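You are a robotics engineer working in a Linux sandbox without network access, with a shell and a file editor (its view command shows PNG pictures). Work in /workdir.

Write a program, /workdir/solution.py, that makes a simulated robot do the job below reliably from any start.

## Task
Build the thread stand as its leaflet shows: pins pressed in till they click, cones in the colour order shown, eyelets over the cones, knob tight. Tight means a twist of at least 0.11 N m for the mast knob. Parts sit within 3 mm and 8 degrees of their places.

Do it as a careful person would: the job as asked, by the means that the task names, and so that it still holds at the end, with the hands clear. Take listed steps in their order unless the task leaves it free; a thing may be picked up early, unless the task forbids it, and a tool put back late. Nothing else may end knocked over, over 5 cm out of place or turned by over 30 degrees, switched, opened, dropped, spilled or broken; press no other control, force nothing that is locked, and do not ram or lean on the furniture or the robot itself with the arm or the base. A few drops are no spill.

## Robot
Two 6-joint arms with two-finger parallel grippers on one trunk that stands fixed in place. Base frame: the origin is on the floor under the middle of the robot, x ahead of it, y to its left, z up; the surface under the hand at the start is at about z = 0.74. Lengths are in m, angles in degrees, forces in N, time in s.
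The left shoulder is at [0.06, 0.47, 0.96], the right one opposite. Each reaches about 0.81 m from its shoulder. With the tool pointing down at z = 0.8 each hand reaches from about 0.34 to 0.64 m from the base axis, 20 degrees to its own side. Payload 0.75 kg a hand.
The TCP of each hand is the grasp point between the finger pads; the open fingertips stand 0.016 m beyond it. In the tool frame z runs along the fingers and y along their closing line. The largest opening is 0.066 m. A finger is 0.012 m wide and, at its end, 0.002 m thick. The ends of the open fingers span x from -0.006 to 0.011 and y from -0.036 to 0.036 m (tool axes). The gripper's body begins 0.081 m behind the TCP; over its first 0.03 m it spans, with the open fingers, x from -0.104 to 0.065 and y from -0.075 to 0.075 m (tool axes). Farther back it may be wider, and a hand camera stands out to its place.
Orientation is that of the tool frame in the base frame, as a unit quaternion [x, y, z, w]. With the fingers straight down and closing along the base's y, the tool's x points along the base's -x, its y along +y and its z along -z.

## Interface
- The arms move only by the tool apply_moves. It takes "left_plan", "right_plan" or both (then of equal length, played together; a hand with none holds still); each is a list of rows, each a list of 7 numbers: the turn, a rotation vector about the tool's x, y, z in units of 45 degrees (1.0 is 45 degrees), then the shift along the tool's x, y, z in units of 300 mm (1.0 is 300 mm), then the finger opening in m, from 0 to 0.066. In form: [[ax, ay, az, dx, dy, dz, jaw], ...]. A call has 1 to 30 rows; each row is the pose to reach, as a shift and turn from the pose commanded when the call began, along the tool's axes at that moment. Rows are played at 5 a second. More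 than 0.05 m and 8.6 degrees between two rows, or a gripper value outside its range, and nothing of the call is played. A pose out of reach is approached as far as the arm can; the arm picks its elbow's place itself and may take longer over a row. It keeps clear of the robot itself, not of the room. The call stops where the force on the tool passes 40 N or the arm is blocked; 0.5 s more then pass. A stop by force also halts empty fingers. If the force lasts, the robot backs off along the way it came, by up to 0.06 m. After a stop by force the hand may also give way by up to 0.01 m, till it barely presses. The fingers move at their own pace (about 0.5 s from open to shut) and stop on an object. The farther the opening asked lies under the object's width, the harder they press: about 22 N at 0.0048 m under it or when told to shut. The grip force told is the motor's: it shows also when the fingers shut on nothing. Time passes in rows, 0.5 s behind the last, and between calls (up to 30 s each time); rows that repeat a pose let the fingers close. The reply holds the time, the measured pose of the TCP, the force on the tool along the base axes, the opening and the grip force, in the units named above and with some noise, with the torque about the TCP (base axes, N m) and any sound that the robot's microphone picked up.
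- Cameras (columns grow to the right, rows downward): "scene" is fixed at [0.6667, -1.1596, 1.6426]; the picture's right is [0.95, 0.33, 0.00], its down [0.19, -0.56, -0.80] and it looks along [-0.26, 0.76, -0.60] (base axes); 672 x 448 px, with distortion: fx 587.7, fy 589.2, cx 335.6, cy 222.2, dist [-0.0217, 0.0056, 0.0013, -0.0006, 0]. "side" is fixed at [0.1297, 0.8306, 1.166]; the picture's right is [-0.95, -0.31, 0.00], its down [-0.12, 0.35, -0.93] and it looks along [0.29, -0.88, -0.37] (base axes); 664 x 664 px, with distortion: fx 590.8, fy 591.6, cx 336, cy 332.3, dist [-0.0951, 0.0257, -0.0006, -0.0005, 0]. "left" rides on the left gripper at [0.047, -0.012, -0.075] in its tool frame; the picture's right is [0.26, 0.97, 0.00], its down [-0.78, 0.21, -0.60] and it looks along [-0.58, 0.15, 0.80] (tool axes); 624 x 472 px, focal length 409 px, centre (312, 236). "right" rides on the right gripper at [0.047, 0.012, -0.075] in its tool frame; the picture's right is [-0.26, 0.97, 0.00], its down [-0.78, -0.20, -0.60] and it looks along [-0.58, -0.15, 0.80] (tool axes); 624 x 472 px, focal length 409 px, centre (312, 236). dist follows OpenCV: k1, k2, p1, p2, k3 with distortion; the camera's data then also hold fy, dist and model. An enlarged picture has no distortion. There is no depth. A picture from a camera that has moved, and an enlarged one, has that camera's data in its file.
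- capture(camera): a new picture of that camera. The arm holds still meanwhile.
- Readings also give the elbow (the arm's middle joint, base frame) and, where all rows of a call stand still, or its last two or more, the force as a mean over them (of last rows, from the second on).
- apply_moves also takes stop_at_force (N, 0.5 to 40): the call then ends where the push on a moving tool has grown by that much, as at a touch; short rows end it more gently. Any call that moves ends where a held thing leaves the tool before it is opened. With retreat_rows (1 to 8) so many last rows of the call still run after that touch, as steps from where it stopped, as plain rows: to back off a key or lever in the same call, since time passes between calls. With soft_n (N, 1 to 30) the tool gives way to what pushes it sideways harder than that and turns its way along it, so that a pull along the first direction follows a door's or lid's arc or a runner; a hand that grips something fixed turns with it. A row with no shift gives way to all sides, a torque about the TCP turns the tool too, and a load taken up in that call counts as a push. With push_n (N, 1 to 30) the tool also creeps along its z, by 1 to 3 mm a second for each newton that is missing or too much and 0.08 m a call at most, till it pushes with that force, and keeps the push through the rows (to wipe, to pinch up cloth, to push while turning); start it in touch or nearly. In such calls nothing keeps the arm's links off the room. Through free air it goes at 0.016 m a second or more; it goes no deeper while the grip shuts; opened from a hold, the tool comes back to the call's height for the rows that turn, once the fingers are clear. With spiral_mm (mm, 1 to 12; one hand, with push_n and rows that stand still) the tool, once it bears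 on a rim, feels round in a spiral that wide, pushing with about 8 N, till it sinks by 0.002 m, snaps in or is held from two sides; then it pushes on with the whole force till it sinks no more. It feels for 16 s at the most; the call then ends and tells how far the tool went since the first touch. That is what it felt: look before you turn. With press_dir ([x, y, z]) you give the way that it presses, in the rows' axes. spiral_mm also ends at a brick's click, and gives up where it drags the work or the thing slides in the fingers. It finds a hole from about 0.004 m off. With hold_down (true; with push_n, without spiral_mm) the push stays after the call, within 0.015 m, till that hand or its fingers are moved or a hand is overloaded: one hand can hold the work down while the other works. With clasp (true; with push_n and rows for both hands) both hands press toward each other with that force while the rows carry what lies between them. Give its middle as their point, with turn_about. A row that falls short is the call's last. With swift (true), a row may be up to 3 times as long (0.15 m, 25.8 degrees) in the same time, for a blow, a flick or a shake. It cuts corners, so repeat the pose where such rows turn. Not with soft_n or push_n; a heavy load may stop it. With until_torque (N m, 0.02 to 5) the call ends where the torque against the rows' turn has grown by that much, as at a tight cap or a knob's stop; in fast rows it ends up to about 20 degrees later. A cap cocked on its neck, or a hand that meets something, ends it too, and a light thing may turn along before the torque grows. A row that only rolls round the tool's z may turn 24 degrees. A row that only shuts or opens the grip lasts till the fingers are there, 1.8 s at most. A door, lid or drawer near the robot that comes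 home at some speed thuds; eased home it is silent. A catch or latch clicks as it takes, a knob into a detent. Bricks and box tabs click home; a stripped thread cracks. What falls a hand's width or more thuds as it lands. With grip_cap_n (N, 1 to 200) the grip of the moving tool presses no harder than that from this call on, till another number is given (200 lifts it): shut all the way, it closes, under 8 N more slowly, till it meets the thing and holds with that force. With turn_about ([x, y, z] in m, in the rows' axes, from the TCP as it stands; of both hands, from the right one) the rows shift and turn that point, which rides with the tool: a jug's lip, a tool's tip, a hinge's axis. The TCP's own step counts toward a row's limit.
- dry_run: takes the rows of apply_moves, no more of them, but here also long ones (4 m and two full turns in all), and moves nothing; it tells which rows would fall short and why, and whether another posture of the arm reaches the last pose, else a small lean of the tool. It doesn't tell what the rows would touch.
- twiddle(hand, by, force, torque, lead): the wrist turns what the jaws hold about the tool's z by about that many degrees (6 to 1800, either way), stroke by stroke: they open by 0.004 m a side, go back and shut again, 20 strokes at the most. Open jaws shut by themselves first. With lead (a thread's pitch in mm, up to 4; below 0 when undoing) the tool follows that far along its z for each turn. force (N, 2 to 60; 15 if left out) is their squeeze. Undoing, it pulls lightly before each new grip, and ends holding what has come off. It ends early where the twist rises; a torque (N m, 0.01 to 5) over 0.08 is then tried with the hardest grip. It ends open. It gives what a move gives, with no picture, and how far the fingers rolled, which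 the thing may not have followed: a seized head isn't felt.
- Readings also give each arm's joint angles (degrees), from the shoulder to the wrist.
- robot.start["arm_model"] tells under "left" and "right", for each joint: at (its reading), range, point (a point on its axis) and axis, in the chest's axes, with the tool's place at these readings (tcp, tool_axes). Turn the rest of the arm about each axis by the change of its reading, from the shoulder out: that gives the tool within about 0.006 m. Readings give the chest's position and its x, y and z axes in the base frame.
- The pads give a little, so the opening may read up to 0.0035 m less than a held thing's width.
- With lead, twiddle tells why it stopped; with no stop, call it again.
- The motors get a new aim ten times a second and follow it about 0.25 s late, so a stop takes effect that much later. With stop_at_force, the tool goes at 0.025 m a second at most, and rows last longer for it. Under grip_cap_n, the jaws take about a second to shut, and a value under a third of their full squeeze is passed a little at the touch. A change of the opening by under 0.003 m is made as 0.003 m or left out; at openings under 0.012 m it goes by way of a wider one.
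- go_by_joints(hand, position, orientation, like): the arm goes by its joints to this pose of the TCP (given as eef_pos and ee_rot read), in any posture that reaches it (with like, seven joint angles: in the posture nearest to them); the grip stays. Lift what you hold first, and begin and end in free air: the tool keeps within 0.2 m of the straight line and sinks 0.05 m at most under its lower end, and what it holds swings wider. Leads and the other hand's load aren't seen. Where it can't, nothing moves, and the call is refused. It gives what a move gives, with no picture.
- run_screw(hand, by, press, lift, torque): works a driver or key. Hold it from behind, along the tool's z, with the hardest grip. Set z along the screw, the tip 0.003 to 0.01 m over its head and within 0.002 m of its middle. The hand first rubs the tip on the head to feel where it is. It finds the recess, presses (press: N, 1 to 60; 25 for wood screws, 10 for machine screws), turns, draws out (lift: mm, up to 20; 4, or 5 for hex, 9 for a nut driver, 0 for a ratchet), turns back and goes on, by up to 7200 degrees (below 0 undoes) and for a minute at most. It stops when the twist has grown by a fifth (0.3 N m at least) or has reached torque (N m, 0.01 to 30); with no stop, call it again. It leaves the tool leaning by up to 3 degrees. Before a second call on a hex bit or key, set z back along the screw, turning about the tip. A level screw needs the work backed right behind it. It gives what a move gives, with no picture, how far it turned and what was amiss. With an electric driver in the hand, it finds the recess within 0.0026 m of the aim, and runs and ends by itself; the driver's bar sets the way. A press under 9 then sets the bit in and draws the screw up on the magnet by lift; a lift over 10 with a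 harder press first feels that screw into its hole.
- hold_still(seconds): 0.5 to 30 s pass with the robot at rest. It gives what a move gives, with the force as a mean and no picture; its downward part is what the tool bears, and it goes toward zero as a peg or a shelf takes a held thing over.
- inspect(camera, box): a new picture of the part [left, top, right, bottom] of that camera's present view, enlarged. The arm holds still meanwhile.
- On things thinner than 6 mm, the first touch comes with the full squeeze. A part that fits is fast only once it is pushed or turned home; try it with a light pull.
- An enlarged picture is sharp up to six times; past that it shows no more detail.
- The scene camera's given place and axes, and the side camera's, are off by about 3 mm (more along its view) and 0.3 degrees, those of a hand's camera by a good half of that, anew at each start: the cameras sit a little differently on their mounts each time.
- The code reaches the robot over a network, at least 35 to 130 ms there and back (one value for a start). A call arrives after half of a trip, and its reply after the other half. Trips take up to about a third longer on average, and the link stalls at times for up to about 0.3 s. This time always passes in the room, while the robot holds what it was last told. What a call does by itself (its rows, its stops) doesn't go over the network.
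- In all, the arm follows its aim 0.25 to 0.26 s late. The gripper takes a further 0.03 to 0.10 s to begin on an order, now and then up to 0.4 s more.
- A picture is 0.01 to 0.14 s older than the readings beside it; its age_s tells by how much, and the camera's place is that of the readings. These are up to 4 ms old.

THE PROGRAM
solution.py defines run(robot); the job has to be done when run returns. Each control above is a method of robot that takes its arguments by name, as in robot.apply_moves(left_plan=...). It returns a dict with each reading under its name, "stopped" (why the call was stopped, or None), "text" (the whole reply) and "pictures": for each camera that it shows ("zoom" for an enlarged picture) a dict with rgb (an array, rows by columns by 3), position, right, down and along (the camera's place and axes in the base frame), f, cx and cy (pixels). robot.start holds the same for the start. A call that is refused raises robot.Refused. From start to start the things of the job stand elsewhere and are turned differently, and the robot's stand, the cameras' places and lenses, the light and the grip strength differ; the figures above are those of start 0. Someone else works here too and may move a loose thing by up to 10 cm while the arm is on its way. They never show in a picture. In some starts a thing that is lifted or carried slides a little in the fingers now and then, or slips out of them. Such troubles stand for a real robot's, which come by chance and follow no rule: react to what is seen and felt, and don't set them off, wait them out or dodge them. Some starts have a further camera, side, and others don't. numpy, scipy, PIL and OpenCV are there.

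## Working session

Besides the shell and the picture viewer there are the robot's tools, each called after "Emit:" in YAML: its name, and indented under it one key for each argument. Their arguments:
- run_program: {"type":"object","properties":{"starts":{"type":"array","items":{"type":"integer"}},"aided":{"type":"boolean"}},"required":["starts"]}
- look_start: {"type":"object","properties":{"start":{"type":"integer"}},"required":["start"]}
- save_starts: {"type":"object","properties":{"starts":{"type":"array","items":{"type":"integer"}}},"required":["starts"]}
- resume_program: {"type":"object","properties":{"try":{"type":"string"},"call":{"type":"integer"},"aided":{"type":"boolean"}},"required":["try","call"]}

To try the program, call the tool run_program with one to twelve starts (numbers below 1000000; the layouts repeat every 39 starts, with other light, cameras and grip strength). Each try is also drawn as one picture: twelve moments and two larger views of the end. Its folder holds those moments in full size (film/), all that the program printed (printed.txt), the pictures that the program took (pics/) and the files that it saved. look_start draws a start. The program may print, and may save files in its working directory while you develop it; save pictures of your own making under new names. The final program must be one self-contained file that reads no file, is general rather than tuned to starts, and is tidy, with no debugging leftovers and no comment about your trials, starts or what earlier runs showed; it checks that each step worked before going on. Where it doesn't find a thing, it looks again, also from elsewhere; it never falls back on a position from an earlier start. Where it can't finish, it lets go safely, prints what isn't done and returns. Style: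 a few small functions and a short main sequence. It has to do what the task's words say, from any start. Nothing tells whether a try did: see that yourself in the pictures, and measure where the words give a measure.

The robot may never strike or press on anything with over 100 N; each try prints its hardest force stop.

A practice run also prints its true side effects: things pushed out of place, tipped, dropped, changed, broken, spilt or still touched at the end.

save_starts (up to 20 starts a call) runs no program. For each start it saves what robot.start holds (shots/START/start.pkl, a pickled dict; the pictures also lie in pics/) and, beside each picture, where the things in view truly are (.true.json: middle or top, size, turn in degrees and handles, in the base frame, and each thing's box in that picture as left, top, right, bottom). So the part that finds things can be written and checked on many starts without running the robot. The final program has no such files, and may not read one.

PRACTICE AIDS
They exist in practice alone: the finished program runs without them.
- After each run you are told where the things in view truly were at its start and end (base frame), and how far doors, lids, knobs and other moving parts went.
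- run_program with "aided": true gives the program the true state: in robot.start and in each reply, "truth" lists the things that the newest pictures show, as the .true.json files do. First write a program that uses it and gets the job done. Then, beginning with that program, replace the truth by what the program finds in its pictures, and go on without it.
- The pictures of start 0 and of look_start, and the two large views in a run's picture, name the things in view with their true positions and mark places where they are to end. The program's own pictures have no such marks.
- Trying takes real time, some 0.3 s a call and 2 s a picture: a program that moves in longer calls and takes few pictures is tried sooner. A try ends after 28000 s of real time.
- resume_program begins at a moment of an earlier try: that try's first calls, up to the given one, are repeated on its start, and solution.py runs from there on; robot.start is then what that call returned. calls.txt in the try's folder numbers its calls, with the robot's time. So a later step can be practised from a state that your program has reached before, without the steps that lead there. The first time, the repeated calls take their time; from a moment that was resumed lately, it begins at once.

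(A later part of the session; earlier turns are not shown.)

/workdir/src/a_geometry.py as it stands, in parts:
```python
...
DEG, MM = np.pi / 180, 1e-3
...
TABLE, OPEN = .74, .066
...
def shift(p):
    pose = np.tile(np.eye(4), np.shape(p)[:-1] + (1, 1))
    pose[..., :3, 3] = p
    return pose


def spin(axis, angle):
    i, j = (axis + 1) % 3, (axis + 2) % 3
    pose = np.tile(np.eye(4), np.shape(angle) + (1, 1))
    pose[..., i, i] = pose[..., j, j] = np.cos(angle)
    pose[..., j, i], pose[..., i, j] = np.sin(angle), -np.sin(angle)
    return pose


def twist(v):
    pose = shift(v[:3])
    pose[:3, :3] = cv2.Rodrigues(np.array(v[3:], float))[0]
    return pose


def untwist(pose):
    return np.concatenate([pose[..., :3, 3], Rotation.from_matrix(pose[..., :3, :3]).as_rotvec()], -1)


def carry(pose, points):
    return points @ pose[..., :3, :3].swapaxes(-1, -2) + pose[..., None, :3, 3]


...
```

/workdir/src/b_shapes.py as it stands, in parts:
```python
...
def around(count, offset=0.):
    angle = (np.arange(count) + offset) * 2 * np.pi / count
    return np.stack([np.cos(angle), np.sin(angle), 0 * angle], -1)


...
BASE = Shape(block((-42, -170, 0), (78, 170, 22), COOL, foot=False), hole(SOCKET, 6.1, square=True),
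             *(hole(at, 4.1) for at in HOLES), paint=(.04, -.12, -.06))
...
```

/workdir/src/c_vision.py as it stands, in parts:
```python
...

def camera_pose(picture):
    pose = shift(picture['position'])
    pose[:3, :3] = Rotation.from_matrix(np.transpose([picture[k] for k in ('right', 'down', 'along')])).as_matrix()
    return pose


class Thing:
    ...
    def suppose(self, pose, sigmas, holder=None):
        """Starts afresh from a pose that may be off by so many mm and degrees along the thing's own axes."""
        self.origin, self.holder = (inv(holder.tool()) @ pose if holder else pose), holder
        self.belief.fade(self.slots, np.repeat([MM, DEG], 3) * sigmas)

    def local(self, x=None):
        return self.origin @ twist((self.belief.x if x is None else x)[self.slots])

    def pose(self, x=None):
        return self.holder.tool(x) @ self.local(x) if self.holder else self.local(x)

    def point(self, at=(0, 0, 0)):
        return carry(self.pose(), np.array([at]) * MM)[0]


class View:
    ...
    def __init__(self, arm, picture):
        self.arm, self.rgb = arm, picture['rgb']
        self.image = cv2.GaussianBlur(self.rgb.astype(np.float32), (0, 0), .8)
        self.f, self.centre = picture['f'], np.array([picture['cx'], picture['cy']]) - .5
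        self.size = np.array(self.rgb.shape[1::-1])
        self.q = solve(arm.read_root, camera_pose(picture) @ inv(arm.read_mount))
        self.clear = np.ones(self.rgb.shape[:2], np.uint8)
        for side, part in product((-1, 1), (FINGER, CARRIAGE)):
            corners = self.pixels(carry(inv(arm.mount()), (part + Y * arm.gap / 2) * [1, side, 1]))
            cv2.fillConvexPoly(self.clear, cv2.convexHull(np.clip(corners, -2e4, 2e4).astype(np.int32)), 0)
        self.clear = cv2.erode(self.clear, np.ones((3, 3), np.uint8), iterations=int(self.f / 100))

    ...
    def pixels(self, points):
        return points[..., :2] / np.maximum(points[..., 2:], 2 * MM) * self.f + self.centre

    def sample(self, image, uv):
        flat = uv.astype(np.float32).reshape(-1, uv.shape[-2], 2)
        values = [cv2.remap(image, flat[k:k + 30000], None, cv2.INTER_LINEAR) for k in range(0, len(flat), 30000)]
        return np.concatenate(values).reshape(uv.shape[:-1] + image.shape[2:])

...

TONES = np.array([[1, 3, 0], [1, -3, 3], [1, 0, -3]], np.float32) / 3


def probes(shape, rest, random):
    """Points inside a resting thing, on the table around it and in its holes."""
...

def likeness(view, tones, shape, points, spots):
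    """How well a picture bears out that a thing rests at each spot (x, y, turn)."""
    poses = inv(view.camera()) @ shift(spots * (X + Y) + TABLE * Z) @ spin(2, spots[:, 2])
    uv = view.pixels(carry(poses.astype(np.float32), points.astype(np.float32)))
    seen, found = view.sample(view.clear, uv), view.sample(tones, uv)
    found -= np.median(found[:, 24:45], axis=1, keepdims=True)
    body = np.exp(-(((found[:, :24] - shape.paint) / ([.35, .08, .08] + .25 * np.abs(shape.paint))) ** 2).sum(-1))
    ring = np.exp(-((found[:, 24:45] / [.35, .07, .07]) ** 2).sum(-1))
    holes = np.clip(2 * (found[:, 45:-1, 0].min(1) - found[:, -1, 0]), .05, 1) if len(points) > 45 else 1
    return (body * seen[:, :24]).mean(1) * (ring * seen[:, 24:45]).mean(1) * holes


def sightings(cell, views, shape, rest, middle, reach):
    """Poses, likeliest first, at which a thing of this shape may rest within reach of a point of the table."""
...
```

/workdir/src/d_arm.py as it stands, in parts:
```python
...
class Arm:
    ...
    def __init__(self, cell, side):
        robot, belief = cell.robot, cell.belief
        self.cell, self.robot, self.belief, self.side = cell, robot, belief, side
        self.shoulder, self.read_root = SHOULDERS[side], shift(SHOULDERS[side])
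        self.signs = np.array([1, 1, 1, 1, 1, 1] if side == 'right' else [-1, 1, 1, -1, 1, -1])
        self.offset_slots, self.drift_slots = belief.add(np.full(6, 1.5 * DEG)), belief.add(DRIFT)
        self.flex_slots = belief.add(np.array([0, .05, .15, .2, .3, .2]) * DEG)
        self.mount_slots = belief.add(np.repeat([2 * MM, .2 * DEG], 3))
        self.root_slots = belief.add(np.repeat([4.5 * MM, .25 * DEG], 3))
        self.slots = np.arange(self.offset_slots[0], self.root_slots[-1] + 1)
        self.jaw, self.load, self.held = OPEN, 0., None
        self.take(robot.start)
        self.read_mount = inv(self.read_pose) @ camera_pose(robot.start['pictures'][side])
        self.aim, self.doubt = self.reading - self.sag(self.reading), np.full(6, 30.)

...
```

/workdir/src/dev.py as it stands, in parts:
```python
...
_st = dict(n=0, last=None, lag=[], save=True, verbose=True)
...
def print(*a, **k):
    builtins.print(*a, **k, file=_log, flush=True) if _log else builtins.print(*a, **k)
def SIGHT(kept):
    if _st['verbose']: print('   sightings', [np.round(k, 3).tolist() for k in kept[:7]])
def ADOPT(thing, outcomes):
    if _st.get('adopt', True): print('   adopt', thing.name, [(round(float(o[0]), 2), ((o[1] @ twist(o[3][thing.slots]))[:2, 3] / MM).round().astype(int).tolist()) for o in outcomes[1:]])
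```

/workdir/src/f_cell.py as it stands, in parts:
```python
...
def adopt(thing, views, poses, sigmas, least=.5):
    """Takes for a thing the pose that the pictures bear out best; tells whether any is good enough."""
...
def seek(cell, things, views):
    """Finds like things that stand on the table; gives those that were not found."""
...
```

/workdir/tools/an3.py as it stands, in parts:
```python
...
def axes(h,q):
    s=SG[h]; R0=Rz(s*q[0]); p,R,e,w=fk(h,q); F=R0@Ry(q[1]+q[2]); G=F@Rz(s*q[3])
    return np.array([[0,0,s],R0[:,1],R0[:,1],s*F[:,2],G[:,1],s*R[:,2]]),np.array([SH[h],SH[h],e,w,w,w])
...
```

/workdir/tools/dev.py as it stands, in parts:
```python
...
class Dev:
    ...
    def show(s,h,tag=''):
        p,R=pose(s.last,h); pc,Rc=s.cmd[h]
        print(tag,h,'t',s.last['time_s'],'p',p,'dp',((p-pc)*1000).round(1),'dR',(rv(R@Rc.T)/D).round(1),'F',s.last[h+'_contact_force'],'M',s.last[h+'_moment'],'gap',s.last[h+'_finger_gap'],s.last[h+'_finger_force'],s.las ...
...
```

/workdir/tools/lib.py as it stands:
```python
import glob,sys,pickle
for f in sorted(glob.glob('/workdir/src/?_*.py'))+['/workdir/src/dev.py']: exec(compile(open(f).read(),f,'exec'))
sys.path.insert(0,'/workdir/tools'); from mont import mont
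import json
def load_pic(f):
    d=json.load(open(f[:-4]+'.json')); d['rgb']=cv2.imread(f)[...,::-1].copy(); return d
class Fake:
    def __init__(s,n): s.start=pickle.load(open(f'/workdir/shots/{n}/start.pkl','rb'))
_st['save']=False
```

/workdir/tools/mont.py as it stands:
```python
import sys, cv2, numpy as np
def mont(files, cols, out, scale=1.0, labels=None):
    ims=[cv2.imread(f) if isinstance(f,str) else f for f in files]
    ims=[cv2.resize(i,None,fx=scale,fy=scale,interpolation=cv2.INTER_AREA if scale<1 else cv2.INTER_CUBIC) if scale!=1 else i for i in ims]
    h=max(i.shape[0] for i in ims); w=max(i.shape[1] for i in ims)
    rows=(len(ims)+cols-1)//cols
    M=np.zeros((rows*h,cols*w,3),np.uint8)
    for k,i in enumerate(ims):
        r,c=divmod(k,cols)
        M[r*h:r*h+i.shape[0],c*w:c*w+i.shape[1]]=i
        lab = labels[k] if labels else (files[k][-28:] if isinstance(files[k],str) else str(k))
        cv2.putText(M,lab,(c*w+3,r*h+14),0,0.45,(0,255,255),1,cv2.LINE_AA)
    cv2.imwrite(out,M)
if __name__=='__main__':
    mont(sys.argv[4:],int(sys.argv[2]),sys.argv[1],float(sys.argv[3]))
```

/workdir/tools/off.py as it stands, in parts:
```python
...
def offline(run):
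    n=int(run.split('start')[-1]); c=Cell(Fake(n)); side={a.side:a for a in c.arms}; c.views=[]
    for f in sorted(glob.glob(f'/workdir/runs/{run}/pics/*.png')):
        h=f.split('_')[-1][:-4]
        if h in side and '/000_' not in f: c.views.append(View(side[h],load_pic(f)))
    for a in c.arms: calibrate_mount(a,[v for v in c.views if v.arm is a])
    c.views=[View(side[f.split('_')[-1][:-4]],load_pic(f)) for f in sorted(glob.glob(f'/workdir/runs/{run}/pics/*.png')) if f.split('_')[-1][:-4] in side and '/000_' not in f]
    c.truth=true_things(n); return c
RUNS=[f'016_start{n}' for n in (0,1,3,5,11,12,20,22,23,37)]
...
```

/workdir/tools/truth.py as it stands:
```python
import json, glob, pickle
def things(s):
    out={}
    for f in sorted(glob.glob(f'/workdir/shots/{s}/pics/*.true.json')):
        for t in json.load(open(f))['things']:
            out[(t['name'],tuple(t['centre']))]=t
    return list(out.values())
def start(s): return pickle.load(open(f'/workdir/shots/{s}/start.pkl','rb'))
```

```bash
cd /workdir; sed -i 's/self.root_slots = belief.add(np.repeat(\[4.5 \* MM, .25 \* DEG\], 3))/self.root_slots = belief.add([0, 3 * MM, 4 * MM, .25 * DEG, .25 * DEG, 0])/' src/d_arm.py; grep -n root_slots src/d_arm.py; python tools/mont.py view/a.png 4 0.62 $(ls runs/016_start12/pics/*.png | grep -v /000_)
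```

```text
34:        self.root_slots = belief.add([0, 3 * MM, 4 * MM, .25 * DEG, .25 * DEG, 0])
35:        self.slots = np.arange(self.offset_slots[0], self.root_slots[-1] + 1)
59:        return self.read_root @ twist((self.belief.x if x is None else x)[self.root_slots])
```

View /workdir/view/a.png

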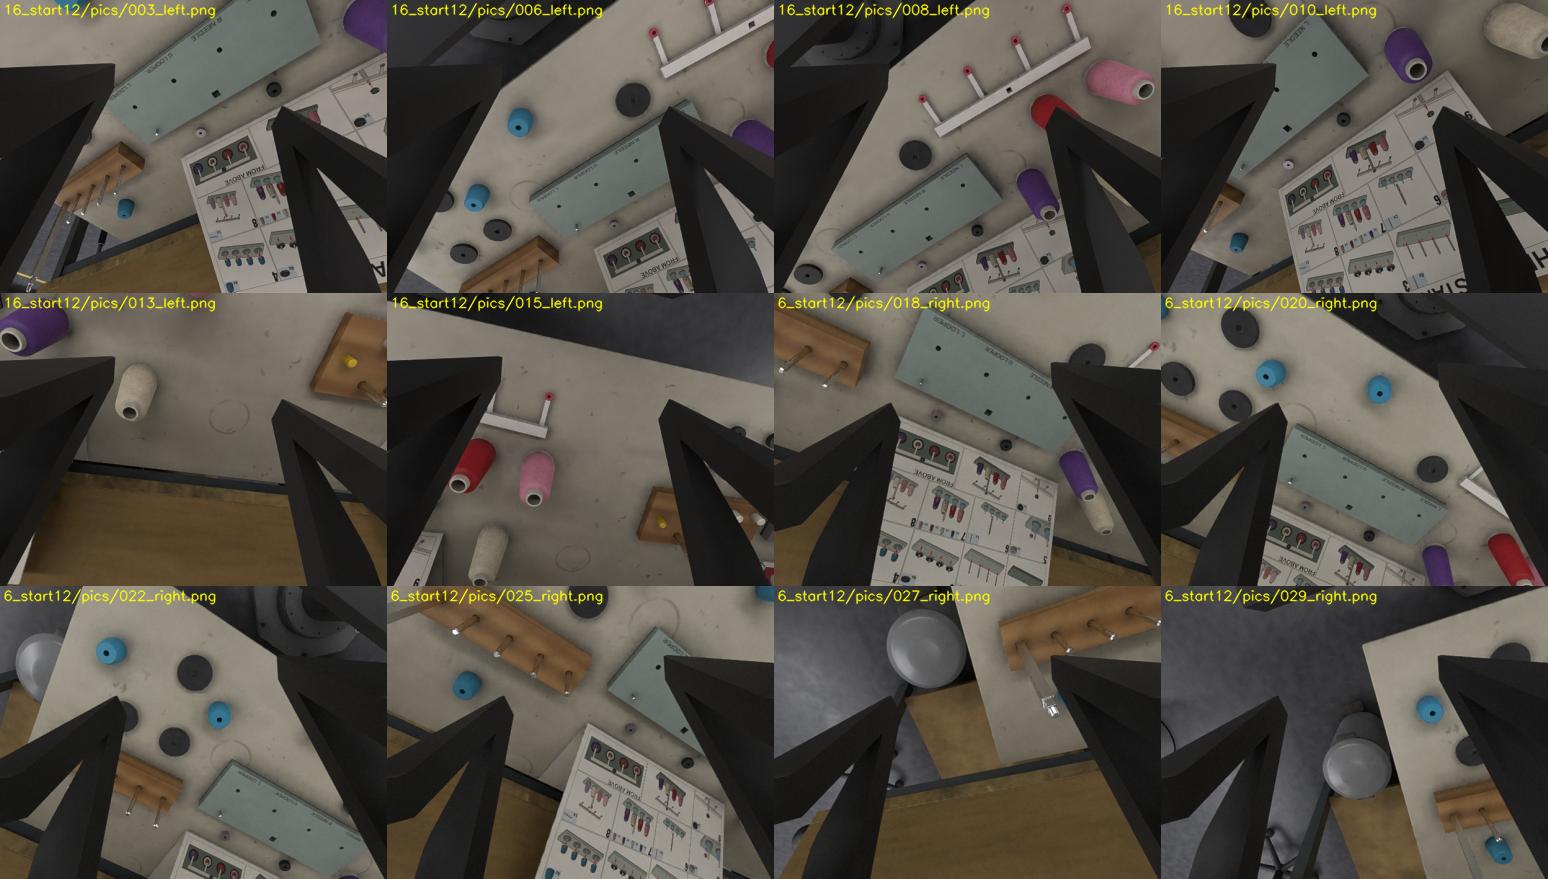

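```bash
cd /workdir; cat > tools/an26.py <<'EOF'
exec(open('/workdir/tools/off.py').read())
runs=[r for r in RUNS if len(sys.argv)<2 or r.split('start')[-1] in sys.argv[1:]]
for run in runs:
    _st['verbose']=False; _st['adopt']=False
    c=offline(run); t0=time.time(); print(run)
    S=sightings(c,c.views[:2]+c.views[6:8],BASE,np.eye(4),np.array([.47,0,0]),(.2,.25))
    S=[P if P[0,0]>0 else P@shift(.036*X)@spin(2,np.pi) for P in S[:5]]
    adopt(c.base,c.views,S,(25,25,.2,.02,.02,4),.6)
    ok=adopt(c.leaflet,c.views,[c.base.pose()@shift([x,y,.005])@spin(1,30*DEG) for x in (.13,.16) for y in(-.09,-.03,.03,.08)],(15,20,1,.1,.5,2))
    print('  base',untwist(c.base.pose()),'leaflet',ok,untwist(inv(c.base.pose())@c.leaflet.pose()),round(time.time()-t0,1))
    for g in [[t] for t in c.cones[:3]]+[c.holders]:
        m=seek(c,g,c.views)
    pickle.dump(([t.origin for t in c.things],c.belief.x,c.belief.cov),open(f'/tmp/{run}.c','wb'))
    _st['verbose']=True;_st['adopt']=True
    print('  true',[(t['name'][-4:],t['centre'][:2],t.get('turn')) for t in c.truth if t['name'][-4:] in('cone',' bar','mast')])
    for t in [c.cones[3],c.bar,c.rack]:
        _st['verbose']=True; P=sightings(c,c.views,t.shape,np.eye(4),c.base.point((50,0,0)),(.29,.6)); _st['verbose']=False
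        adopt(t,c.views,P[:3],(4, 4, .2, .05, .05, 3))
EOF
(OMP_NUM_THREADS=1 python tools/an26.py 0 1 3 5 11 > /tmp/a.txt 2>&1 &  OMP_NUM_THREADS=1 python tools/an26.py 12 20 22 23 37 > /tmp/b.txt 2>&1; wait); cat /tmp/a.txt /tmp/b.txt | cut -c1-260
```

```text
016_start0
  base [ 0.392 -0.062  0.74  -0.    -0.     0.016] leaflet True [ 0.15  -0.007  0.007  0.001  0.533 -0.027] 4.3
  true [('cone', [0.473, 0.192], None), ('cone', [0.349, 0.36], None), ('cone', [0.459, 0.321], None), ('cone', [0.553, 0.283], None), ('mast', [0.485, -0.49], None), (' bar', [0.227, 0.245], None)]
   sightings [[0.839, 0.423, -0.016, -1.747], [0.81, 0.398, -0.022, -3.081], [0.785, 0.41, 0.02, 2.204], [0.775, 0.451, 0.32, 2.348], [0.774, 0.403, -0.076, -1.722], [0.773, 0.409, -0.113, -2.019], [0.771, 0.634, 0.233, -2.26]]
   adopt cream cone [(-1.5, [423, -16]), (-1.5, [398, -22]), (-1.5, [410, 20])]
   sightings [[0.446, 0.559, 0.114, -1.116], [0.418, 0.549, 0.076, -3.142], [0.389, 0.59, -0.188, -2.308], [0.376, 0.241, 0.366, -3.013], [0.368, 0.695, 0.09, 0.144], [0.367, 0.615, -0.144, -0.041], [0.36, 0.398, -0.113, -0.125]]
   adopt guide bar [(-1.5, [559, 114]), (-1.38, [547, 71]), (-1.75, [590, -188])]
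   sightings [[0.515, 0.497, -0.388, 0.085], [0.414, 0.494, -0.413, 0.083], [0.394, 0.498, -0.434, 0.606], [0.379, 0.435, 0.585, 2.697], [0.366, 0.487, -0.329, 0.024], [0.365, 0.479, 0.604, 1.218], [0.364, 0.518, -0.445, 0.724]]
   adopt rack [(1.13, [491, -390]), (-0.72, [492, -412]), (-1.0, [498, -434])]
016_start1
  base [ 0.49   0.045  0.74  -0.    -0.     0.018] leaflet True [ 0.159 -0.038  0.005  0.006  0.527 -0.026] 4.7
  true [('cone', [0.549, 0.298], None), ('cone', [0.759, 0.297], None), ('cone', [0.612, 0.429], None), ('cone', [0.464, 0.43], None), ('mast', [0.573, -0.378], None), (' bar', [0.345, 0.308], None)]
   sightings [[0.82, 0.602, 0.443, 1.709], [0.813, 0.521, 0.107, -0.518], [0.766, 0.503, 0.007, -3.025], [0.762, 0.504, 0.07, -0.136], [0.76, 0.508, -0.028, 2.54], [0.744, 0.737, 0.487, -1.061], [0.742, 0.368, 0.032, -1.403]]
   adopt cream cone [(0.63, [602, 442]), (-1.75, [521, 107]), (-1.5, [503, 7])]
   sightings [[0.901, 0.368, 0.311, -0.137], [0.471, 0.668, 0.197, -0.044], [0.458, 0.658, 0.155, 0.064], [0.41, 0.497, 0.099, 3.098], [0.386, 0.824, -0.029, -0.881], [0.373, 0.768, -0.172, -3.042], [0.368, 0.349, 0.122, -0.023]]
   adopt guide bar [(0.45, [368, 312]), (-1.75, [668, 197]), (-2.0, [658, 155])]
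   sightings [[0.475, 0.572, -0.231, 0.077], [0.46, 0.578, -0.252, 0.355], [0.44, 0.651, -0.334, 1.811], [0.438, 0.556, -0.249, -0.123], [0.419, 0.621, -0.35, 1.685], [0.381, 0.569, -0.273, -0.017], [0.372, 0.537, 0.68, -0.397]]
   adopt rack [(-1.03, [566, -236]), (-1.71, [578, -260]), (-1.0, [651, -334])]
016_start3
  base [ 0.492 -0.013  0.74  -0.    -0.     0.003] leaflet True [ 0.126 -0.019  0.004  0.002  0.527 -0.008] 5.0
  true [('cone', [0.376, 0.128], None), ('cone', [0.459, 0.236], None), ('cone', [0.496, 0.389], None), ('cone', [0.756, 0.264], None), ('mast', [0.551, -0.43], None), (' bar', [0.342, 0.377], None)]
   sightings [[0.81, 0.501, 0.018, 1.473], [0.779, 0.578, 0.2, 0.685], [0.776, 0.522, -0.077, -1.894], [0.761, 0.5, -0.041, 1.723], [0.727, 0.739, 0.401, 0.07], [0.704, 0.74, 0.421, 2.029], [0.697, 0.489, -0.076, 2.978]]
   adopt cream cone [(-1.75, [501, 18]), (-1.5, [578, 200]), (-1.75, [522, -77])]
   sightings [[0.658, 0.371, 0.376, 0.089], [0.439, 0.63, 0.141, 0.338], [0.418, 0.625, 0.176, 0.691], [0.414, 0.493, 0.031, 3.194], [0.413, 0.669, -0.398, 2.562], [0.369, 0.69, -0.043, 0.299], [0.354, 0.319, 0.244, -2.487]]
   adopt guide bar [(0.97, [370, 374]), (-1.75, [630, 141]), (-1.75, [625, 176])]
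   sightings [[0.471, 0.565, -0.369, -0.518], [0.407, 0.559, -0.328, 2.774], [0.392, 0.589, -0.413, -2.2], [0.379, 0.526, 0.672, 2.724], [0.378, 0.604, 0.658, -2.767], [0.378, 0.535, -0.346, -2.874], [0.374, 0.581, 0.669, -2.563]]
   adopt rack [(-1.22, [570, -356]), (-1.25, [559, -328]), (-0.75, [589, -413])]
016_start5
  base [ 0.49  -0.016  0.74   0.     0.    -0.005] leaflet True [ 0.157 -0.108 -0.005  0.003  0.548  0.036] 4.6
  true [('cone', [0.678, 0.3], None), ('cone', [0.56, 0.275], None), ('cone', [0.582, 0.376], None), ('cone', [0.471, 0.225], None), ('mast', [0.585, -0.44], None), (' bar', [0.369, 0.223], None)]
   sightings [[0.809, 0.321, -0.1, -2.673], [0.803, 0.501, 0.019, 2.006], [0.793, 0.527, 0.057, -0.656], [0.761, 0.505, -0.081, 0.581], [0.754, 0.5, -0.039, 1.006], [0.75, 0.742, 0.36, -1.071], [0.747, 0.806, -0.174, -1.412]]
   adopt cream cone [(-0.75, [321, -100]), (-1.75, [501, 19]), (-1.75, [527, 57])]
   sightings [[0.847, 0.342, 0.223, 3.133], [0.498, 0.683, 0.063, -0.494], [0.424, 0.398, 0.35, -0.593], [0.413, 0.739, 0.115, -0.416], [0.406, 0.685, 0.009, 0.255], [0.38, 0.352, 0.188, 0.065], [0.378, 0.705, 0.044, -0.628]]
   adopt guide bar [(0.64, [341, 223]), (-2.0, [683, 63]), (-0.5, [398, 350])]
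   sightings [[0.388, 0.523, 0.626, -0.846], [0.372, 0.584, -0.321, 3.145], [0.351, 0.566, 0.643, -0.234], [0.328, 0.58, 0.623, 2.982], [0.325, 0.597, -0.423, -0.324], [0.321, 0.583, -0.401, -0.702], [0.313, 0.532, 0.645, -0.708]]
   adopt rack [(-0.5, [523, 626]), (-0.82, [584, -316]), (-0.5, [566, 643])]
016_start11
  base [ 0.493  0.034  0.74  -0.    -0.    -0.002] leaflet True [ 0.162  0.009  0.005  0.003  0.524 -0.002] 4.7
  true [('cone', [0.578, 0.259], None), ('cone', [0.607, 0.367], None), ('cone', [0.497, 0.383], None), ('cone', [0.468, 0.286], None), ('mast', [0.577, -0.373], None), (' bar', [0.343, 0.343], None)]
   sightings [[0.829, 0.524, 0.089, -2.796], [0.786, 0.506, -0.045, 2.77], [0.77, 0.507, 0.055, -1.327], [0.758, 0.739, 0.339, -2.904], [0.754, 0.529, -0.044, 2.669], [0.75, 0.503, -0.011, -0.987], [0.745, 0.492, 0.375, 1.023]]
   adopt cream cone [(-1.5, [524, 89]), (-1.75, [506, -45]), (-1.75, [507, 55])]
   sightings [[0.781, 0.373, 0.34, -3.101], [0.535, 0.373, 0.162, -0.1], [0.429, 0.362, 0.291, -0.117], [0.386, 0.502, 0.079, -2.97], [0.369, 0.554, 0.028, 0.009], [0.341, 0.732, 0.044, 2.983], [0.339, 0.497, -0.006, 2.988]]
   adopt guide bar [(-1.0, [373, 340]), (-1.0, [373, 162]), (-0.75, [362, 291])]
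   sightings [[0.443, 0.585, -0.261, 2.83], [0.418, 0.61, -0.315, -0.86], [0.386, 0.574, 0.678, -0.139], [0.378, 0.582, -0.185, -0.12], [0.373, 0.586, -0.239, 2.728], [0.372, 0.572, -0.281, -3.241], [0.361, 0.591, -0.329, -0.958]]
   adopt rack [(-2.0, [585, -261]), (-1.75, [610, -315]), (-0.5, [574, 678])]
016_start12
  base [ 0.489  0.034  0.74  -0.    -0.    -0.004] leaflet True [0.159 0.059 0.005 0.002 0.526 0.001] 4.4
  true [('cone', [0.472, 0.463], None), ('cone', [0.465, 0.361], None), ('cone', [0.644, 0.401], None), ('cone', [0.573, 0.269], None), ('mast', [0.589, -0.407], None), (' bar', [0.368, 0.33], None)]
   sightings [[0.801, 0.524, 0.096, 2.979], [0.782, 0.735, -0.255, -1.949], [0.776, 0.501, 0.058, -1.924], [0.768, 0.498, -0.003, -1.7], [0.767, 0.734, 0.358, 0.984], [0.756, 0.739, 0.387, 2.959], [0.742, 0.308, 0.233, -2.313]]
   adopt cream cone [(-1.75, [524, 96]), (-1.0, [735, -255]), (-1.75, [501, 58])]
   sightings [[0.479, 0.389, 0.33, -0.291], [0.468, 0.661, 0.275, -1.079], [0.443, 0.374, 0.295, 2.672], [0.414, 0.492, 0.085, -3.076], [0.368, 0.695, 0.244, 0.118], [0.355, 0.323, 0.204, 2.823], [0.347, 0.753, 0.374, -1.021]]
   adopt guide bar [(0.31, [393, 329]), (-1.5, [661, 275]), (-0.75, [374, 295])]
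   sightings [[0.479, 0.583, -0.292, -3.153], [0.447, 0.592, -0.259, 2.936], [0.394, 0.59, -0.318, 2.719], [0.391, 0.585, -0.24, -0.025], [0.388, 0.592, -0.219, -3.352], [0.382, 0.606, -0.301, 0.048], [0.366, 0.601, -0.281, 0.168]]
   adopt rack [(1.63, [580, -306]), (-1.72, [578, -256]), (-2.0, [590, -318])]
016_start20
  base [ 0.488 -0.012  0.74  -0.    -0.     0.005] leaflet True [ 0.156  0.019  0.004  0.001  0.524 -0.003] 4.8
  true [('cone', [0.552, 0.244], None), ('cone', [0.466, 0.348], None), ('cone', [0.594, 0.343], None), ('cone', [0.445, 0.223], None), ('mast', [0.586, -0.467], None), (' bar', [0.334, 0.28], None)]
   sightings [[0.818, 0.524, 0.06, 1.55], [0.789, 0.505, 0.027, 2.542], [0.782, 0.504, -0.071, -2.471], [0.773, 0.508, 0.111, -1.705], [0.762, 0.497, -0.031, -0.63], [0.755, 0.738, 0.419, 2.003], [0.75, 0.502, 0.071, 2.768]]
   adopt cream cone [(-1.75, [524, 60]), (-1.75, [505, 27]), (-1.5, [504, -71])]
   sightings [[0.921, 0.356, 0.281, -0.09], [0.478, 0.699, 0.195, -0.439], [0.4, 0.496, 0.043, 3.089], [0.387, 0.758, 0.278, -0.782], [0.377, 0.689, 0.155, -0.085], [0.375, 0.49, -0.046, -3.034], [0.372, 0.553, 0.002, 0.034]]
   adopt guide bar [(0.32, [356, 284]), (-1.75, [699, 195]), (-1.0, [496, 43])]
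   sightings [[0.471, 0.575, -0.346, -3.091], [0.406, 0.608, -0.398, -0.904], [0.396, 0.542, 0.668, 3.463], [0.361, 0.574, -0.25, 0.004], [0.342, 0.57, -0.283, -3.071], [0.336, 0.591, -0.412, -1.043], [0.336, 0.564, 0.663, -0.237]]
   adopt rack [(-0.66, [577, -355]), (-1.5, [608, -398]), (-0.5, [542, 668])]
016_start22
  base [ 0.485 -0.013  0.74  -0.    -0.     0.003] leaflet False [-0.485  0.014 -1.74   0.     0.    -0.003] 4.9
  true [('cone', [0.674, 0.344], None), ('cone', [0.588, 0.315], None), ('cone', [0.556, 0.413], None), ('cone', [0.469, 0.254], None), ('mast', [0.586, -0.434], None), (' bar', [0.356, 0.247], None)]
   sightings [[0.826, 0.498, 0.029, -0.816], [0.777, 0.5, -0.071, -0.941], [0.774, 0.521, -0.07, -1.302], [0.763, 0.496, -0.037, -2.316], [0.761, 0.522, 0.06, -0.355], [0.745, 0.733, 0.45, -0.927], [0.742, 0.303, 0.302, -0.309]]
   adopt cream cone [(-1.75, [498, 29]), (-1.5, [500, -71]), (-1.5, [521, -70])]
   sightings [[0.695, 0.379, 0.256, 0.141], [0.407, 0.678, 0.222, 1.656], [0.389, 0.493, 0.032, 3.203], [0.382, 0.389, 0.172, 3.241], [0.379, 0.367, 0.071, -0.131], [0.364, 0.492, -0.052, -2.926], [0.359, 0.808, -0.012, -0.025]]
   adopt guide bar [(0.66, [377, 254]), (-1.5, [678, 222]), (-0.75, [493, 32])]
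   sightings [[0.472, 0.483, 0.649, -1.122], [0.454, 0.604, -0.255, 2.707], [0.423, 0.566, 0.639, -0.143], [0.421, 0.549, 0.629, -0.336], [0.417, 0.604, 0.645, 0.22], [0.413, 0.588, 0.632, 0.185], [0.41, 0.636, -0.305, 0.59]]
   adopt rack [(-0.5, [483, 649]), (-2.0, [604, -255]), (-0.5, [566, 639])]
016_start23
  base [ 0.49   0.086  0.74   0.     0.    -0.004] leaflet True [ 0.165 -0.009  0.004  0.001  0.527  0.01 ] 4.4
  true [('cone', [0.402, 0.547], None), ('cone', [0.491, 0.499], None), ('cone', [0.755, 0.347], None), ('cone', [0.467, 0.387], None), ('mast', [0.545, -0.378], None), (' bar', [0.356, 0.349], None)]
   sightings [[0.833, 0.526, 0.131, -0.425], [0.799, 0.501, 0.09, -0.855], [0.764, 0.809, 0.017, 0.671], [0.756, 0.501, 0.033, -1.533], [0.756, 0.489, 0.136, -0.669], [0.711, 0.661, -0.29, -1.923], [0.704, 0.744, 0.481, -1.17]]
   adopt cream cone [(-1.25, [526, 131]), (-1.5, [501, 90]), (0.0, [809, 17])]
   sightings [[0.692, 0.328, 0.35, 3.187], [0.576, 0.713, 0.259, -0.285], [0.575, 0.705, 0.223, 0.456], [0.465, 0.671, 0.261, 0.011], [0.413, 0.729, 0.033, 1.064], [0.403, 0.348, 0.164, 3.288], [0.37, 0.342, 0.396, 2.974]]
   adopt guide bar [(0.71, [328, 348]), (-1.5, [713, 259]), (-2.0, [705, 223])]
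   sightings [[0.601, 0.555, -0.269, 0.364], [0.536, 0.558, -0.243, 0.107], [0.519, 0.538, -0.282, -0.163], [0.464, 0.573, -0.261, 0.774], [0.457, 0.535, -0.255, -0.144], [0.427, 0.512, -0.153, -2.199], [0.412, 0.494, -0.21, -1.045]]
   adopt rack [(-2.0, [555, -269]), (-2.0, [558, -243]), (1.62, [546, -281])]
016_start37
  base [ 0.485  0.084  0.74  -0.    -0.    -0.001] leaflet True [ 0.161 -0.009  0.005  0.004  0.527 -0.016] 5.0
  true [('cone', [0.594, 0.376], None), ('cone', [0.461, 0.504], None), ('cone', [0.699, 0.422], None), ('cone', [0.51, 0.39], None), ('mast', [0.585, -0.34], None), (' bar', [0.34, 0.4], None)]
   sightings [[0.833, 0.523, 0.129, 0.699], [0.802, 0.498, 0.095, 0.763], [0.796, 0.499, -0.002, 1.471], [0.762, 0.5, 0.039, -0.881], [0.733, 0.689, 0.422, 2.009], [0.722, 0.732, 0.366, 2.276], [0.722, 0.403, -0.147, -1.125]]
   adopt cream cone [(-1.25, [523, 129]), (-1.75, [498, 95]), (-1.75, [499, -2])]
   sightings [[0.558, 0.364, 0.403, 0.05], [0.435, 0.344, 0.126, -3.026], [0.432, 0.698, 0.222, 0.5], [0.405, 0.492, 0.139, -3.028], [0.399, 0.31, 0.271, -2.561], [0.392, 0.491, 0.037, -3.186], [0.385, 0.727, 0.179, 0.441]]
   adopt guide bar [(0.64, [364, 401]), (-0.75, [344, 126]), (-2.0, [698, 222])]
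   sightings [[0.616, 0.579, -0.232, -0.005], [0.491, 0.604, -0.23, 3.035], [0.489, 0.581, -0.196, 0.101], [0.421, 0.604, -0.185, 2.802], [0.354, 0.602, -0.277, -2.84], [0.351, 0.582, -0.142, 0.093], [0.351, 0.605, -0.151, 2.909]]
   adopt rack [(1.63, [579, -241]), (-1.75, [604, -230]), (-0.91, [580, -209])]
```

```bash
cd /workdir; python tools/mont.py view/a.png 4 0.62 $(ls runs/016_start22/pics/*.png | grep -v /000_ | sed -n '1,4p;7,10p')
```

```text
(no output)
```

View /workdir/view/a.png

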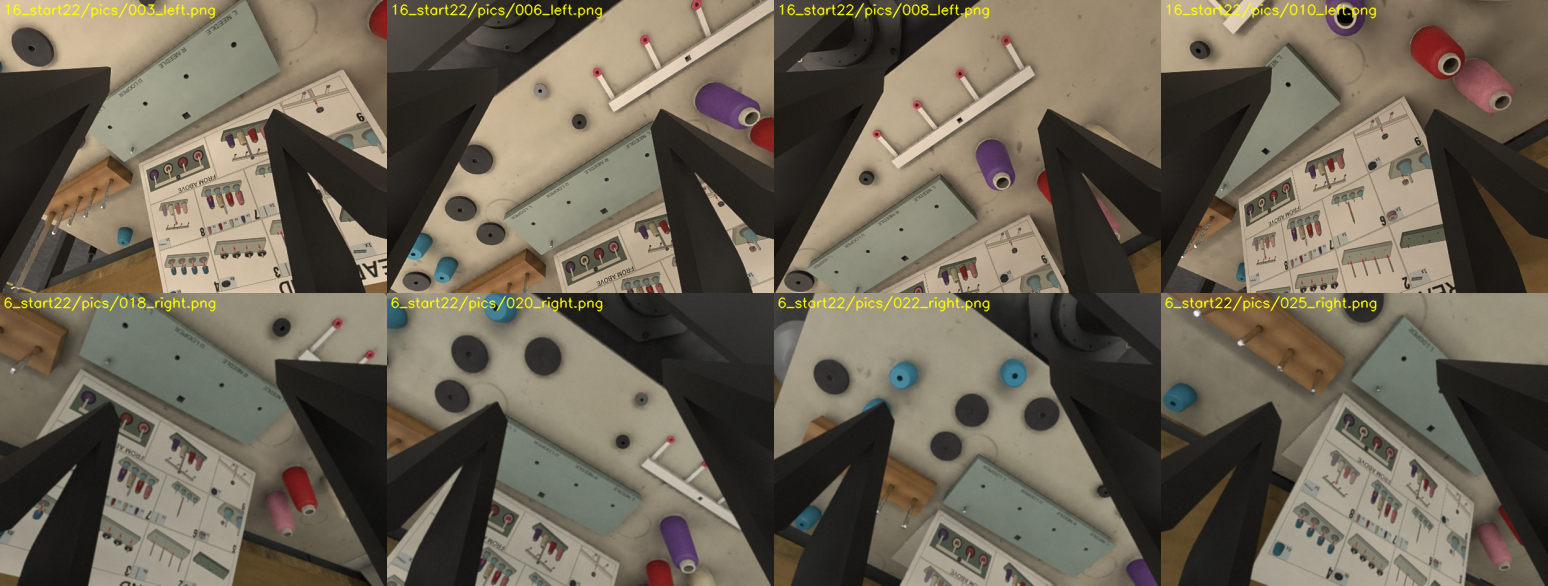

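```bash
cd /workdir; python - <<'EOF'
import re
p='src/c_vision.py'; s=open(p).read()
s=s.replace('''        """Starts afresh from a pose that may be off by so many mm and degrees along the thing's own axes."""''','''        """Starts afresh from a pose that may be off by so many mm and degrees, along the room's or the tool's axes."""''')
s=s.replace('''        return self.origin @ twist((self.belief.x if x is None else x)[self.slots])
''','''        pivot = self.origin[:3, 3] * (self.holder is None)
        return shift(pivot) @ twist((self.belief.x if x is None else x)[self.slots]) @ shift(-pivot) @ self.origin
''')
i=s.index('def likeness(')
s=s[:i]+'''def likeness(view, shape, points, spots):
    """How well a picture bears out that a thing rests at each spot (x, y, turn), and how much of it it would show."""
    back, marks = inv(view.camera()), np.zeros((2, len(spots)))
    places = spots * (X + Y) + TABLE * Z
    near = view.sample(view.clear, view.pixels(carry(back, places[:, None] + shape.span * around(5)))).any(1)
    near |= view.sample(view.clear, view.pixels(carry(back, places + points[-1, 2] * Z))) > 0
    if near.any():
        poses = (back @ shift(places[near]) @ spin(2, spots[near, 2])).astype(np.float32)
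        uv = view.pixels(carry(poses, points.astype(np.float32)))
        seen, found = view.sample(view.clear, uv), view.sample(view.tones, uv)
        order = np.sort(np.where(seen[:, 24:45, None], found[:, 24:45], 9), 1)
        found -= order[np.arange(len(uv)), seen[:, 24:45].sum(1) // 2, None]
        body = np.exp(-(((found[:, :24] - shape.paint) / ([.35, .08, .08] + .25 * np.abs(shape.paint))) ** 2).sum(-1))
        ring = np.exp(-((found[:, 24:45] / [.35, .07, .07]) ** 2).sum(-1))
        hole = np.clip(2 * (found[:, 45:-1, 0].min(1) - found[:, -1, 0]), .05, 1) if len(points) > 45 else 1
        shown = seen[:, :24].mean(1) * seen[:, 24:45].mean(1) * seen[:, 45:].all(1)
        marks[:, near] = (body * seen[:, :24]).mean(1) * (ring * seen[:, 24:45]).mean(1) * hole * (shown > 0), shown
    return marks


def sightings(cell, views, shape, rest, middle, reach):
    """Poses, likeliest first, at which a thing of this shape may rest within reach of a point of the table."""
    def score(spots):
        borne_out, shown = sum(likeness(view, shape, points, spots) for view in views)
        return borne_out / (shown + .5)

    points, pool = probes(shape, rest, cell.random), np.zeros((1, 3))
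    for view in views:
        camera, uv = view.camera(), np.argwhere(view.clear[::4, ::4])[:, ::-1] * 4
        rays = (uv - view.centre) / view.f @ camera[:3, :2].T + camera[:3, 2]
        spots = camera[:3, 3] + rays * (TABLE + points[-1, 2] - camera[2, 3]) / np.minimum(rays[:, 2:], -.01)
        spots[:, 2] = cell.random.uniform(-np.pi, np.pi, len(spots))
        spots = np.r_[spots[(np.abs(spots[:, :2] - middle[:2]) < reach).all(1)], pool[:1]]
        pool = np.r_[pool, spots[np.argsort(-likeness(view, shape, points, spots)[0])[:200]]]
    spots = apart(pool, score(pool), .1 * shape.span + 2 * MM)[:80]
    for size in np.geomspace(.15 * shape.span, MM, 8):
        steps = cell.random.normal(0, size, (12, len(spots), 3)) * [1, 1, 1 / shape.span]
        trials = spots + steps * (np.arange(12) > 0)[:, None, None]
        scores = score(trials.reshape(-1, 3)).reshape(12, -1)
        spots = trials[scores.argmax(0), np.arange(len(spots))]
    spots = apart(spots, scores.max(0), .02)
    SIGHT(np.c_[score(spots), spots] if len(spots) else [])  # dev
    return [shift([x, y, TABLE]) @ spin(2, turn) @ rest for x, y, turn in spots]


def apart(spots, scores, distance):
    """The spots that score, best first, without those near a better one."""
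    spots = spots[np.argsort(-scores)[:(scores > .05).sum()]]
    return spots[~np.tril(cdist(spots[:, :2], spots[:, :2]) < distance, -1).any(1)]
'''
s=s.replace('''TONES = np.array([[1, 3, 0], [1, -3, 3], [1, 0, -3]], np.float32) / 3


''','')
s=s.replace('''def camera_pose(picture):''','''TONES = np.array([[1, 3, 0], [1, -3, 3], [1, 0, -3]], np.float32) / 3


def camera_pose(picture):''')
s=s.replace('''        self.f, self.centre = picture''','''        self.tones = np.log(self.image + 6) @ TONES
        self.f, self.centre = picture''')
open(p,'w').write(s)
p='src/dev.py'; s=open(p).read()
s=s.replace("((o[1] @ twist(o[3][thing.slots]))[:2, 3] / MM)","((o[1][:2, 3] + o[3][thing.slots][:2]) / MM)")
open(p,'w').write(s)
EOF
sed -i 's/for x in (.13,.16) for y in(-.09,-.03,.03,.08)\],(15,20,1,.1,.5,2))/for x in (.12,.16) for y in(-.09,-.03,.03,.08)],(15,20,1,.1,.3,4))/; s/adopt(t,c.views,P\[:3\],(4, 4, .2, .05, .05, 3))/adopt(t,c.views,P[:3]+[P[0]@spin(2,np.pi)],(4+60*t.shape.span,4+60*t.shape.span, .2, .05, .05, 4))/' tools/an26.py
(OMP_NUM_THREADS=1 python tools/an26.py 0 1 3 5 11 > /tmp/a.txt 2>&1 &  OMP_NUM_THREADS=1 python tools/an26.py 12 20 22 23 37 > /tmp/b.txt 2>&1; wait); cat /tmp/a.txt /tmp/b.txt | grep -v true | cut -c1-150
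```

```text
016_start0
  base [ 0.39  -0.06   0.74   0.    -0.     0.016] leaflet True [ 0.15  -0.007  0.007  0.006  0.534 -0.023] 4.8
   sightings [[0.47, 0.449, 0.326, 0.634], [0.323, 0.423, -0.597, -0.395], [0.307, 0.235, -0.218, -0.104], [0.305, 0.66, 0.402, -0.152], [0.301, 0.659
   adopt cream cone [(0.48, [450, 326]), (-0.25, [423, -597]), (-0.25, [235, -218]), (0.44, [450, 326])]
   sightings [[0.429, 0.251, 0.247, 0.044], [0.245, 0.548, 0.078, -3.13], [0.213, 0.395, -0.106, -3.009], [0.196, 0.239, 0.369, 0.082], [0.175, 0.239,
   adopt guide bar [(0.94, [251, 247]), (-1.75, [548, 78]), (-0.5, [395, -106]), (-0.75, [251, 247])]
   sightings [[0.446, 0.488, -0.389, -3.015], [0.341, 0.464, -0.412, 0.747], [0.327, 0.503, -0.355, 0.245], [0.302, 0.506, -0.439, -2.228], [0.251, 0.
   adopt rack [(1.09, [490, -386]), (-0.5, [464, -412]), (1.08, [490, -386]), (1.08, [490, -386])]
016_start1
  base [ 0.49   0.043  0.74  -0.    -0.     0.016] leaflet True [ 0.158 -0.038  0.005  0.008  0.527 -0.026] 5.2
Traceback (most recent call last):
  File "/workdir/tools/an26.py", line 12, in <module>
    m=seek(c,g,c.views)
  File "/workdir/src/f_cell.py", line 45, in seek
    poses, missing = sightings(cell, views, things[0].shape, np.eye(4), cell.base.point((50, 0, 0)), (.29, .6)), []
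                     ~~~~~~~~~^^^^^^^^^^^^^^^^^^^^^^^^^^^^^^^^^^^^^^^^^^^^^^^^^^^^^^^^^^^^^^^^^^^^^^^^^^^^^^^^^
  File "/workdir/src/c_vision.py", line 211, in sightings
    scores = score(trials.reshape(-1, 3)).reshape(12, -1)
             ~~~~~^^^^^^^^^^^^^^^^^^^^^^^
  File "/workdir/src/c_vision.py", line 196, in score
    borne_out, shown = sum(likeness(view, shape, points, spots) for view in views)
                       ~~~^^^^^^^^^^^^^^^^^^^^^^^^^^^^^^^^^^^^^^^^^^^^^^^^^^^^^^^^
  File "/workdir/src/c_vision.py", line 196, in <genexpr>
    borne_out, shown = sum(likeness(view, shape, points, spots) for view in views)
                           ~~~~~~~~^^^^^^^^^^^^^^^^^^^^^^^^^^^^
  File "/workdir/src/c_vision.py", line 177, in likeness
    near = view.sample(view.clear, view.pixels(carry(back, places[:, None] + shape.span * around(5)))).any(1)
           ~~~~~~~~~~~^^^^^^^^^^^^^^^^^^^^^^^^^^^^^^^^^^^^^^^^^^^^^^^^^^^^^^^^^^^^^^^^^^^^^^^^^^^^^^^^
  File "/workdir/src/c_vision.py", line 63, in sample
    return np.concatenate(values).reshape(uv.shape[:-1] + image.shape[2:])
           ~~~~~~~~~~~~~~^^^^^^^^
ValueError: need at least one array to concatenate
016_start12
  base [ 0.489  0.032  0.74  -0.    -0.    -0.004] leaflet True [ 0.16   0.059  0.005  0.001  0.526 -0.   ] 5.0
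   sightings [[0.466, 0.308, 0.23, -2.366], [0.457, 0.319, 0.355, 2.595], [0.438, 0.32, 0.457, -0.455], [0.43, 0.312, 0.29, 0.239], [0.4, 0.298, 0.179
   adopt cream cone [(-0.5, [308, 230]), (-0.25, [319, 355]), (-0.25, [320, 457]), (-0.5, [308, 230])]
   sightings [[0.469, 0.391, 0.326, -0.02], [0.274, 0.322, 0.203, 2.57], [0.154, 0.337, 0.372, -0.386], [0.144, 0.318, -0.053, -2.91], [0.143, 0.413, 
   adopt guide bar [(0.35, [394, 325]), (-0.75, [322, 203]), (-0.5, [337, 372]), (-1.0, [391, 326])]
   sightings [[0.51, 0.588, -0.31, -3.092], [0.368, 0.54, -0.295, 2.618], [0.343, 0.565, -0.295, 2.582], [0.298, 0.525, -0.245, 1.951], [0.272, 0.609,
   adopt rack [(1.59, [580, -311]), (-1.5, [540, -295]), (-1.75, [565, -295]), (1.59, [580, -311])]
016_start20
  base [ 0.487 -0.013  0.74   0.    -0.     0.003] leaflet True [ 0.156  0.02   0.005  0.001  0.526 -0.002] 5.1
   sightings [[0.426, 0.294, 0.324, -2.29], [0.421, 0.285, 0.259, 2.72], [0.405, 0.448, -0.584, -1.582], [0.403, 0.297, 0.386, -1.901], [0.397, 0.293,
   adopt cream cone [(-0.5, [294, 324]), (-0.25, [285, 259]), (-0.25, [448, -584]), (-0.5, [294, 324])]
   sightings [[0.353, 0.355, 0.284, -2.545], [0.266, 0.311, -0.029, -2.787], [0.248, 0.308, 0.413, 3.02], [0.207, 0.286, 0.158, 0.213], [0.189, 0.494,
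   adopt guide bar [(-0.75, [355, 284]), (-1.0, [311, -29]), (-0.5, [308, 413]), (-0.75, [355, 284])]
   sightings [[0.477, 0.58, -0.347, -3.0], [0.336, 0.557, -0.397, 0.824], [0.334, 0.558, -0.344, 2.91], [0.327, 0.587, -0.319, -2.114], [0.315, 0.596,
   adopt rack [(-0.34, [576, -359]), (-1.75, [557, -397]), (1.61, [576, -365]), (2.0, [576, -365])]
016_start22
  base [ 0.485 -0.012  0.74  -0.    -0.     0.003] leaflet True [ 0.126  0.046  0.005  0.023  0.53  -0.077] 4.4
   sightings [[0.543, 0.54, 0.418, -1.218], [0.487, 0.304, 0.361, 2.627], [0.436, 0.292, 0.119, -1.399], [0.431, 0.446, -0.592, -2.774], [0.419, 0.304
   adopt cream cone [(0.51, [546, 415]), (-0.25, [304, 361]), (-0.5, [292, 119]), (0.49, [546, 415])]
   sightings [[0.334, 0.379, 0.249, -0.334], [0.303, 0.288, 0.03, -3.087], [0.296, 0.365, 0.052, 2.914], [0.251, 0.317, 0.206, 2.623], [0.217, 0.492, 
   adopt guide bar [(-0.75, [379, 249]), (-0.5, [288, 30]), (-1.75, [365, 52]), (-0.75, [379, 249])]
   sightings [[0.467, 0.586, -0.339, -3.091], [0.362, 0.599, -0.367, -2.871], [0.307, 0.565, -0.339, 0.717], [0.295, 0.575, 0.651, 0.745], [0.29, 0.55
   adopt rack [(-0.65, [582, -327]), (-1.19, [588, -332]), (-2.0, [565, -339]), (0.95, [582, -334])]
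016_start23
  base [ 0.49   0.084  0.74  -0.    -0.    -0.004] leaflet True [ 0.165 -0.01   0.005 -0.001  0.525  0.008] 5.3
Traceback (most recent call last):
  File "/workdir/tools/an26.py", line 12, in <module>
    m=seek(c,g,c.views)
  File "/workdir/src/f_cell.py", line 45, in seek
    poses, missing = sightings(cell, views, things[0].shape, np.eye(4), cell.base.point((50, 0, 0)), (.29, .6)), []
                     ~~~~~~~~~^^^^^^^^^^^^^^^^^^^^^^^^^^^^^^^^^^^^^^^^^^^^^^^^^^^^^^^^^^^^^^^^^^^^^^^^^^^^^^^^^
  File "/workdir/src/c_vision.py", line 211, in sightings
    scores = score(trials.reshape(-1, 3)).reshape(12, -1)
             ~~~~~^^^^^^^^^^^^^^^^^^^^^^^
  File "/workdir/src/c_vision.py", line 196, in score
    borne_out, shown = sum(likeness(view, shape, points, spots) for view in views)
                       ~~~^^^^^^^^^^^^^^^^^^^^^^^^^^^^^^^^^^^^^^^^^^^^^^^^^^^^^^^^
  File "/workdir/src/c_vision.py", line 196, in <genexpr>
    borne_out, shown = sum(likeness(view, shape, points, spots) for view in views)
                           ~~~~~~~~^^^^^^^^^^^^^^^^^^^^^^^^^^^^
  File "/workdir/src/c_vision.py", line 177, in likeness
    near = view.sample(view.clear, view.pixels(carry(back, places[:, None] + shape.span * around(5)))).any(1)
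           ~~~~~~~~~~~^^^^^^^^^^^^^^^^^^^^^^^^^^^^^^^^^^^^^^^^^^^^^^^^^^^^^^^^^^^^^^^^^^^^^^^^^^^^^^^^
  File "/workdir/src/c_vision.py", line 63, in sample
    return np.concatenate(values).reshape(uv.shape[:-1] + image.shape[2:])
           ~~~~~~~~~~~~~~^^^^^^^^
ValueError: need at least one array to concatenate
```

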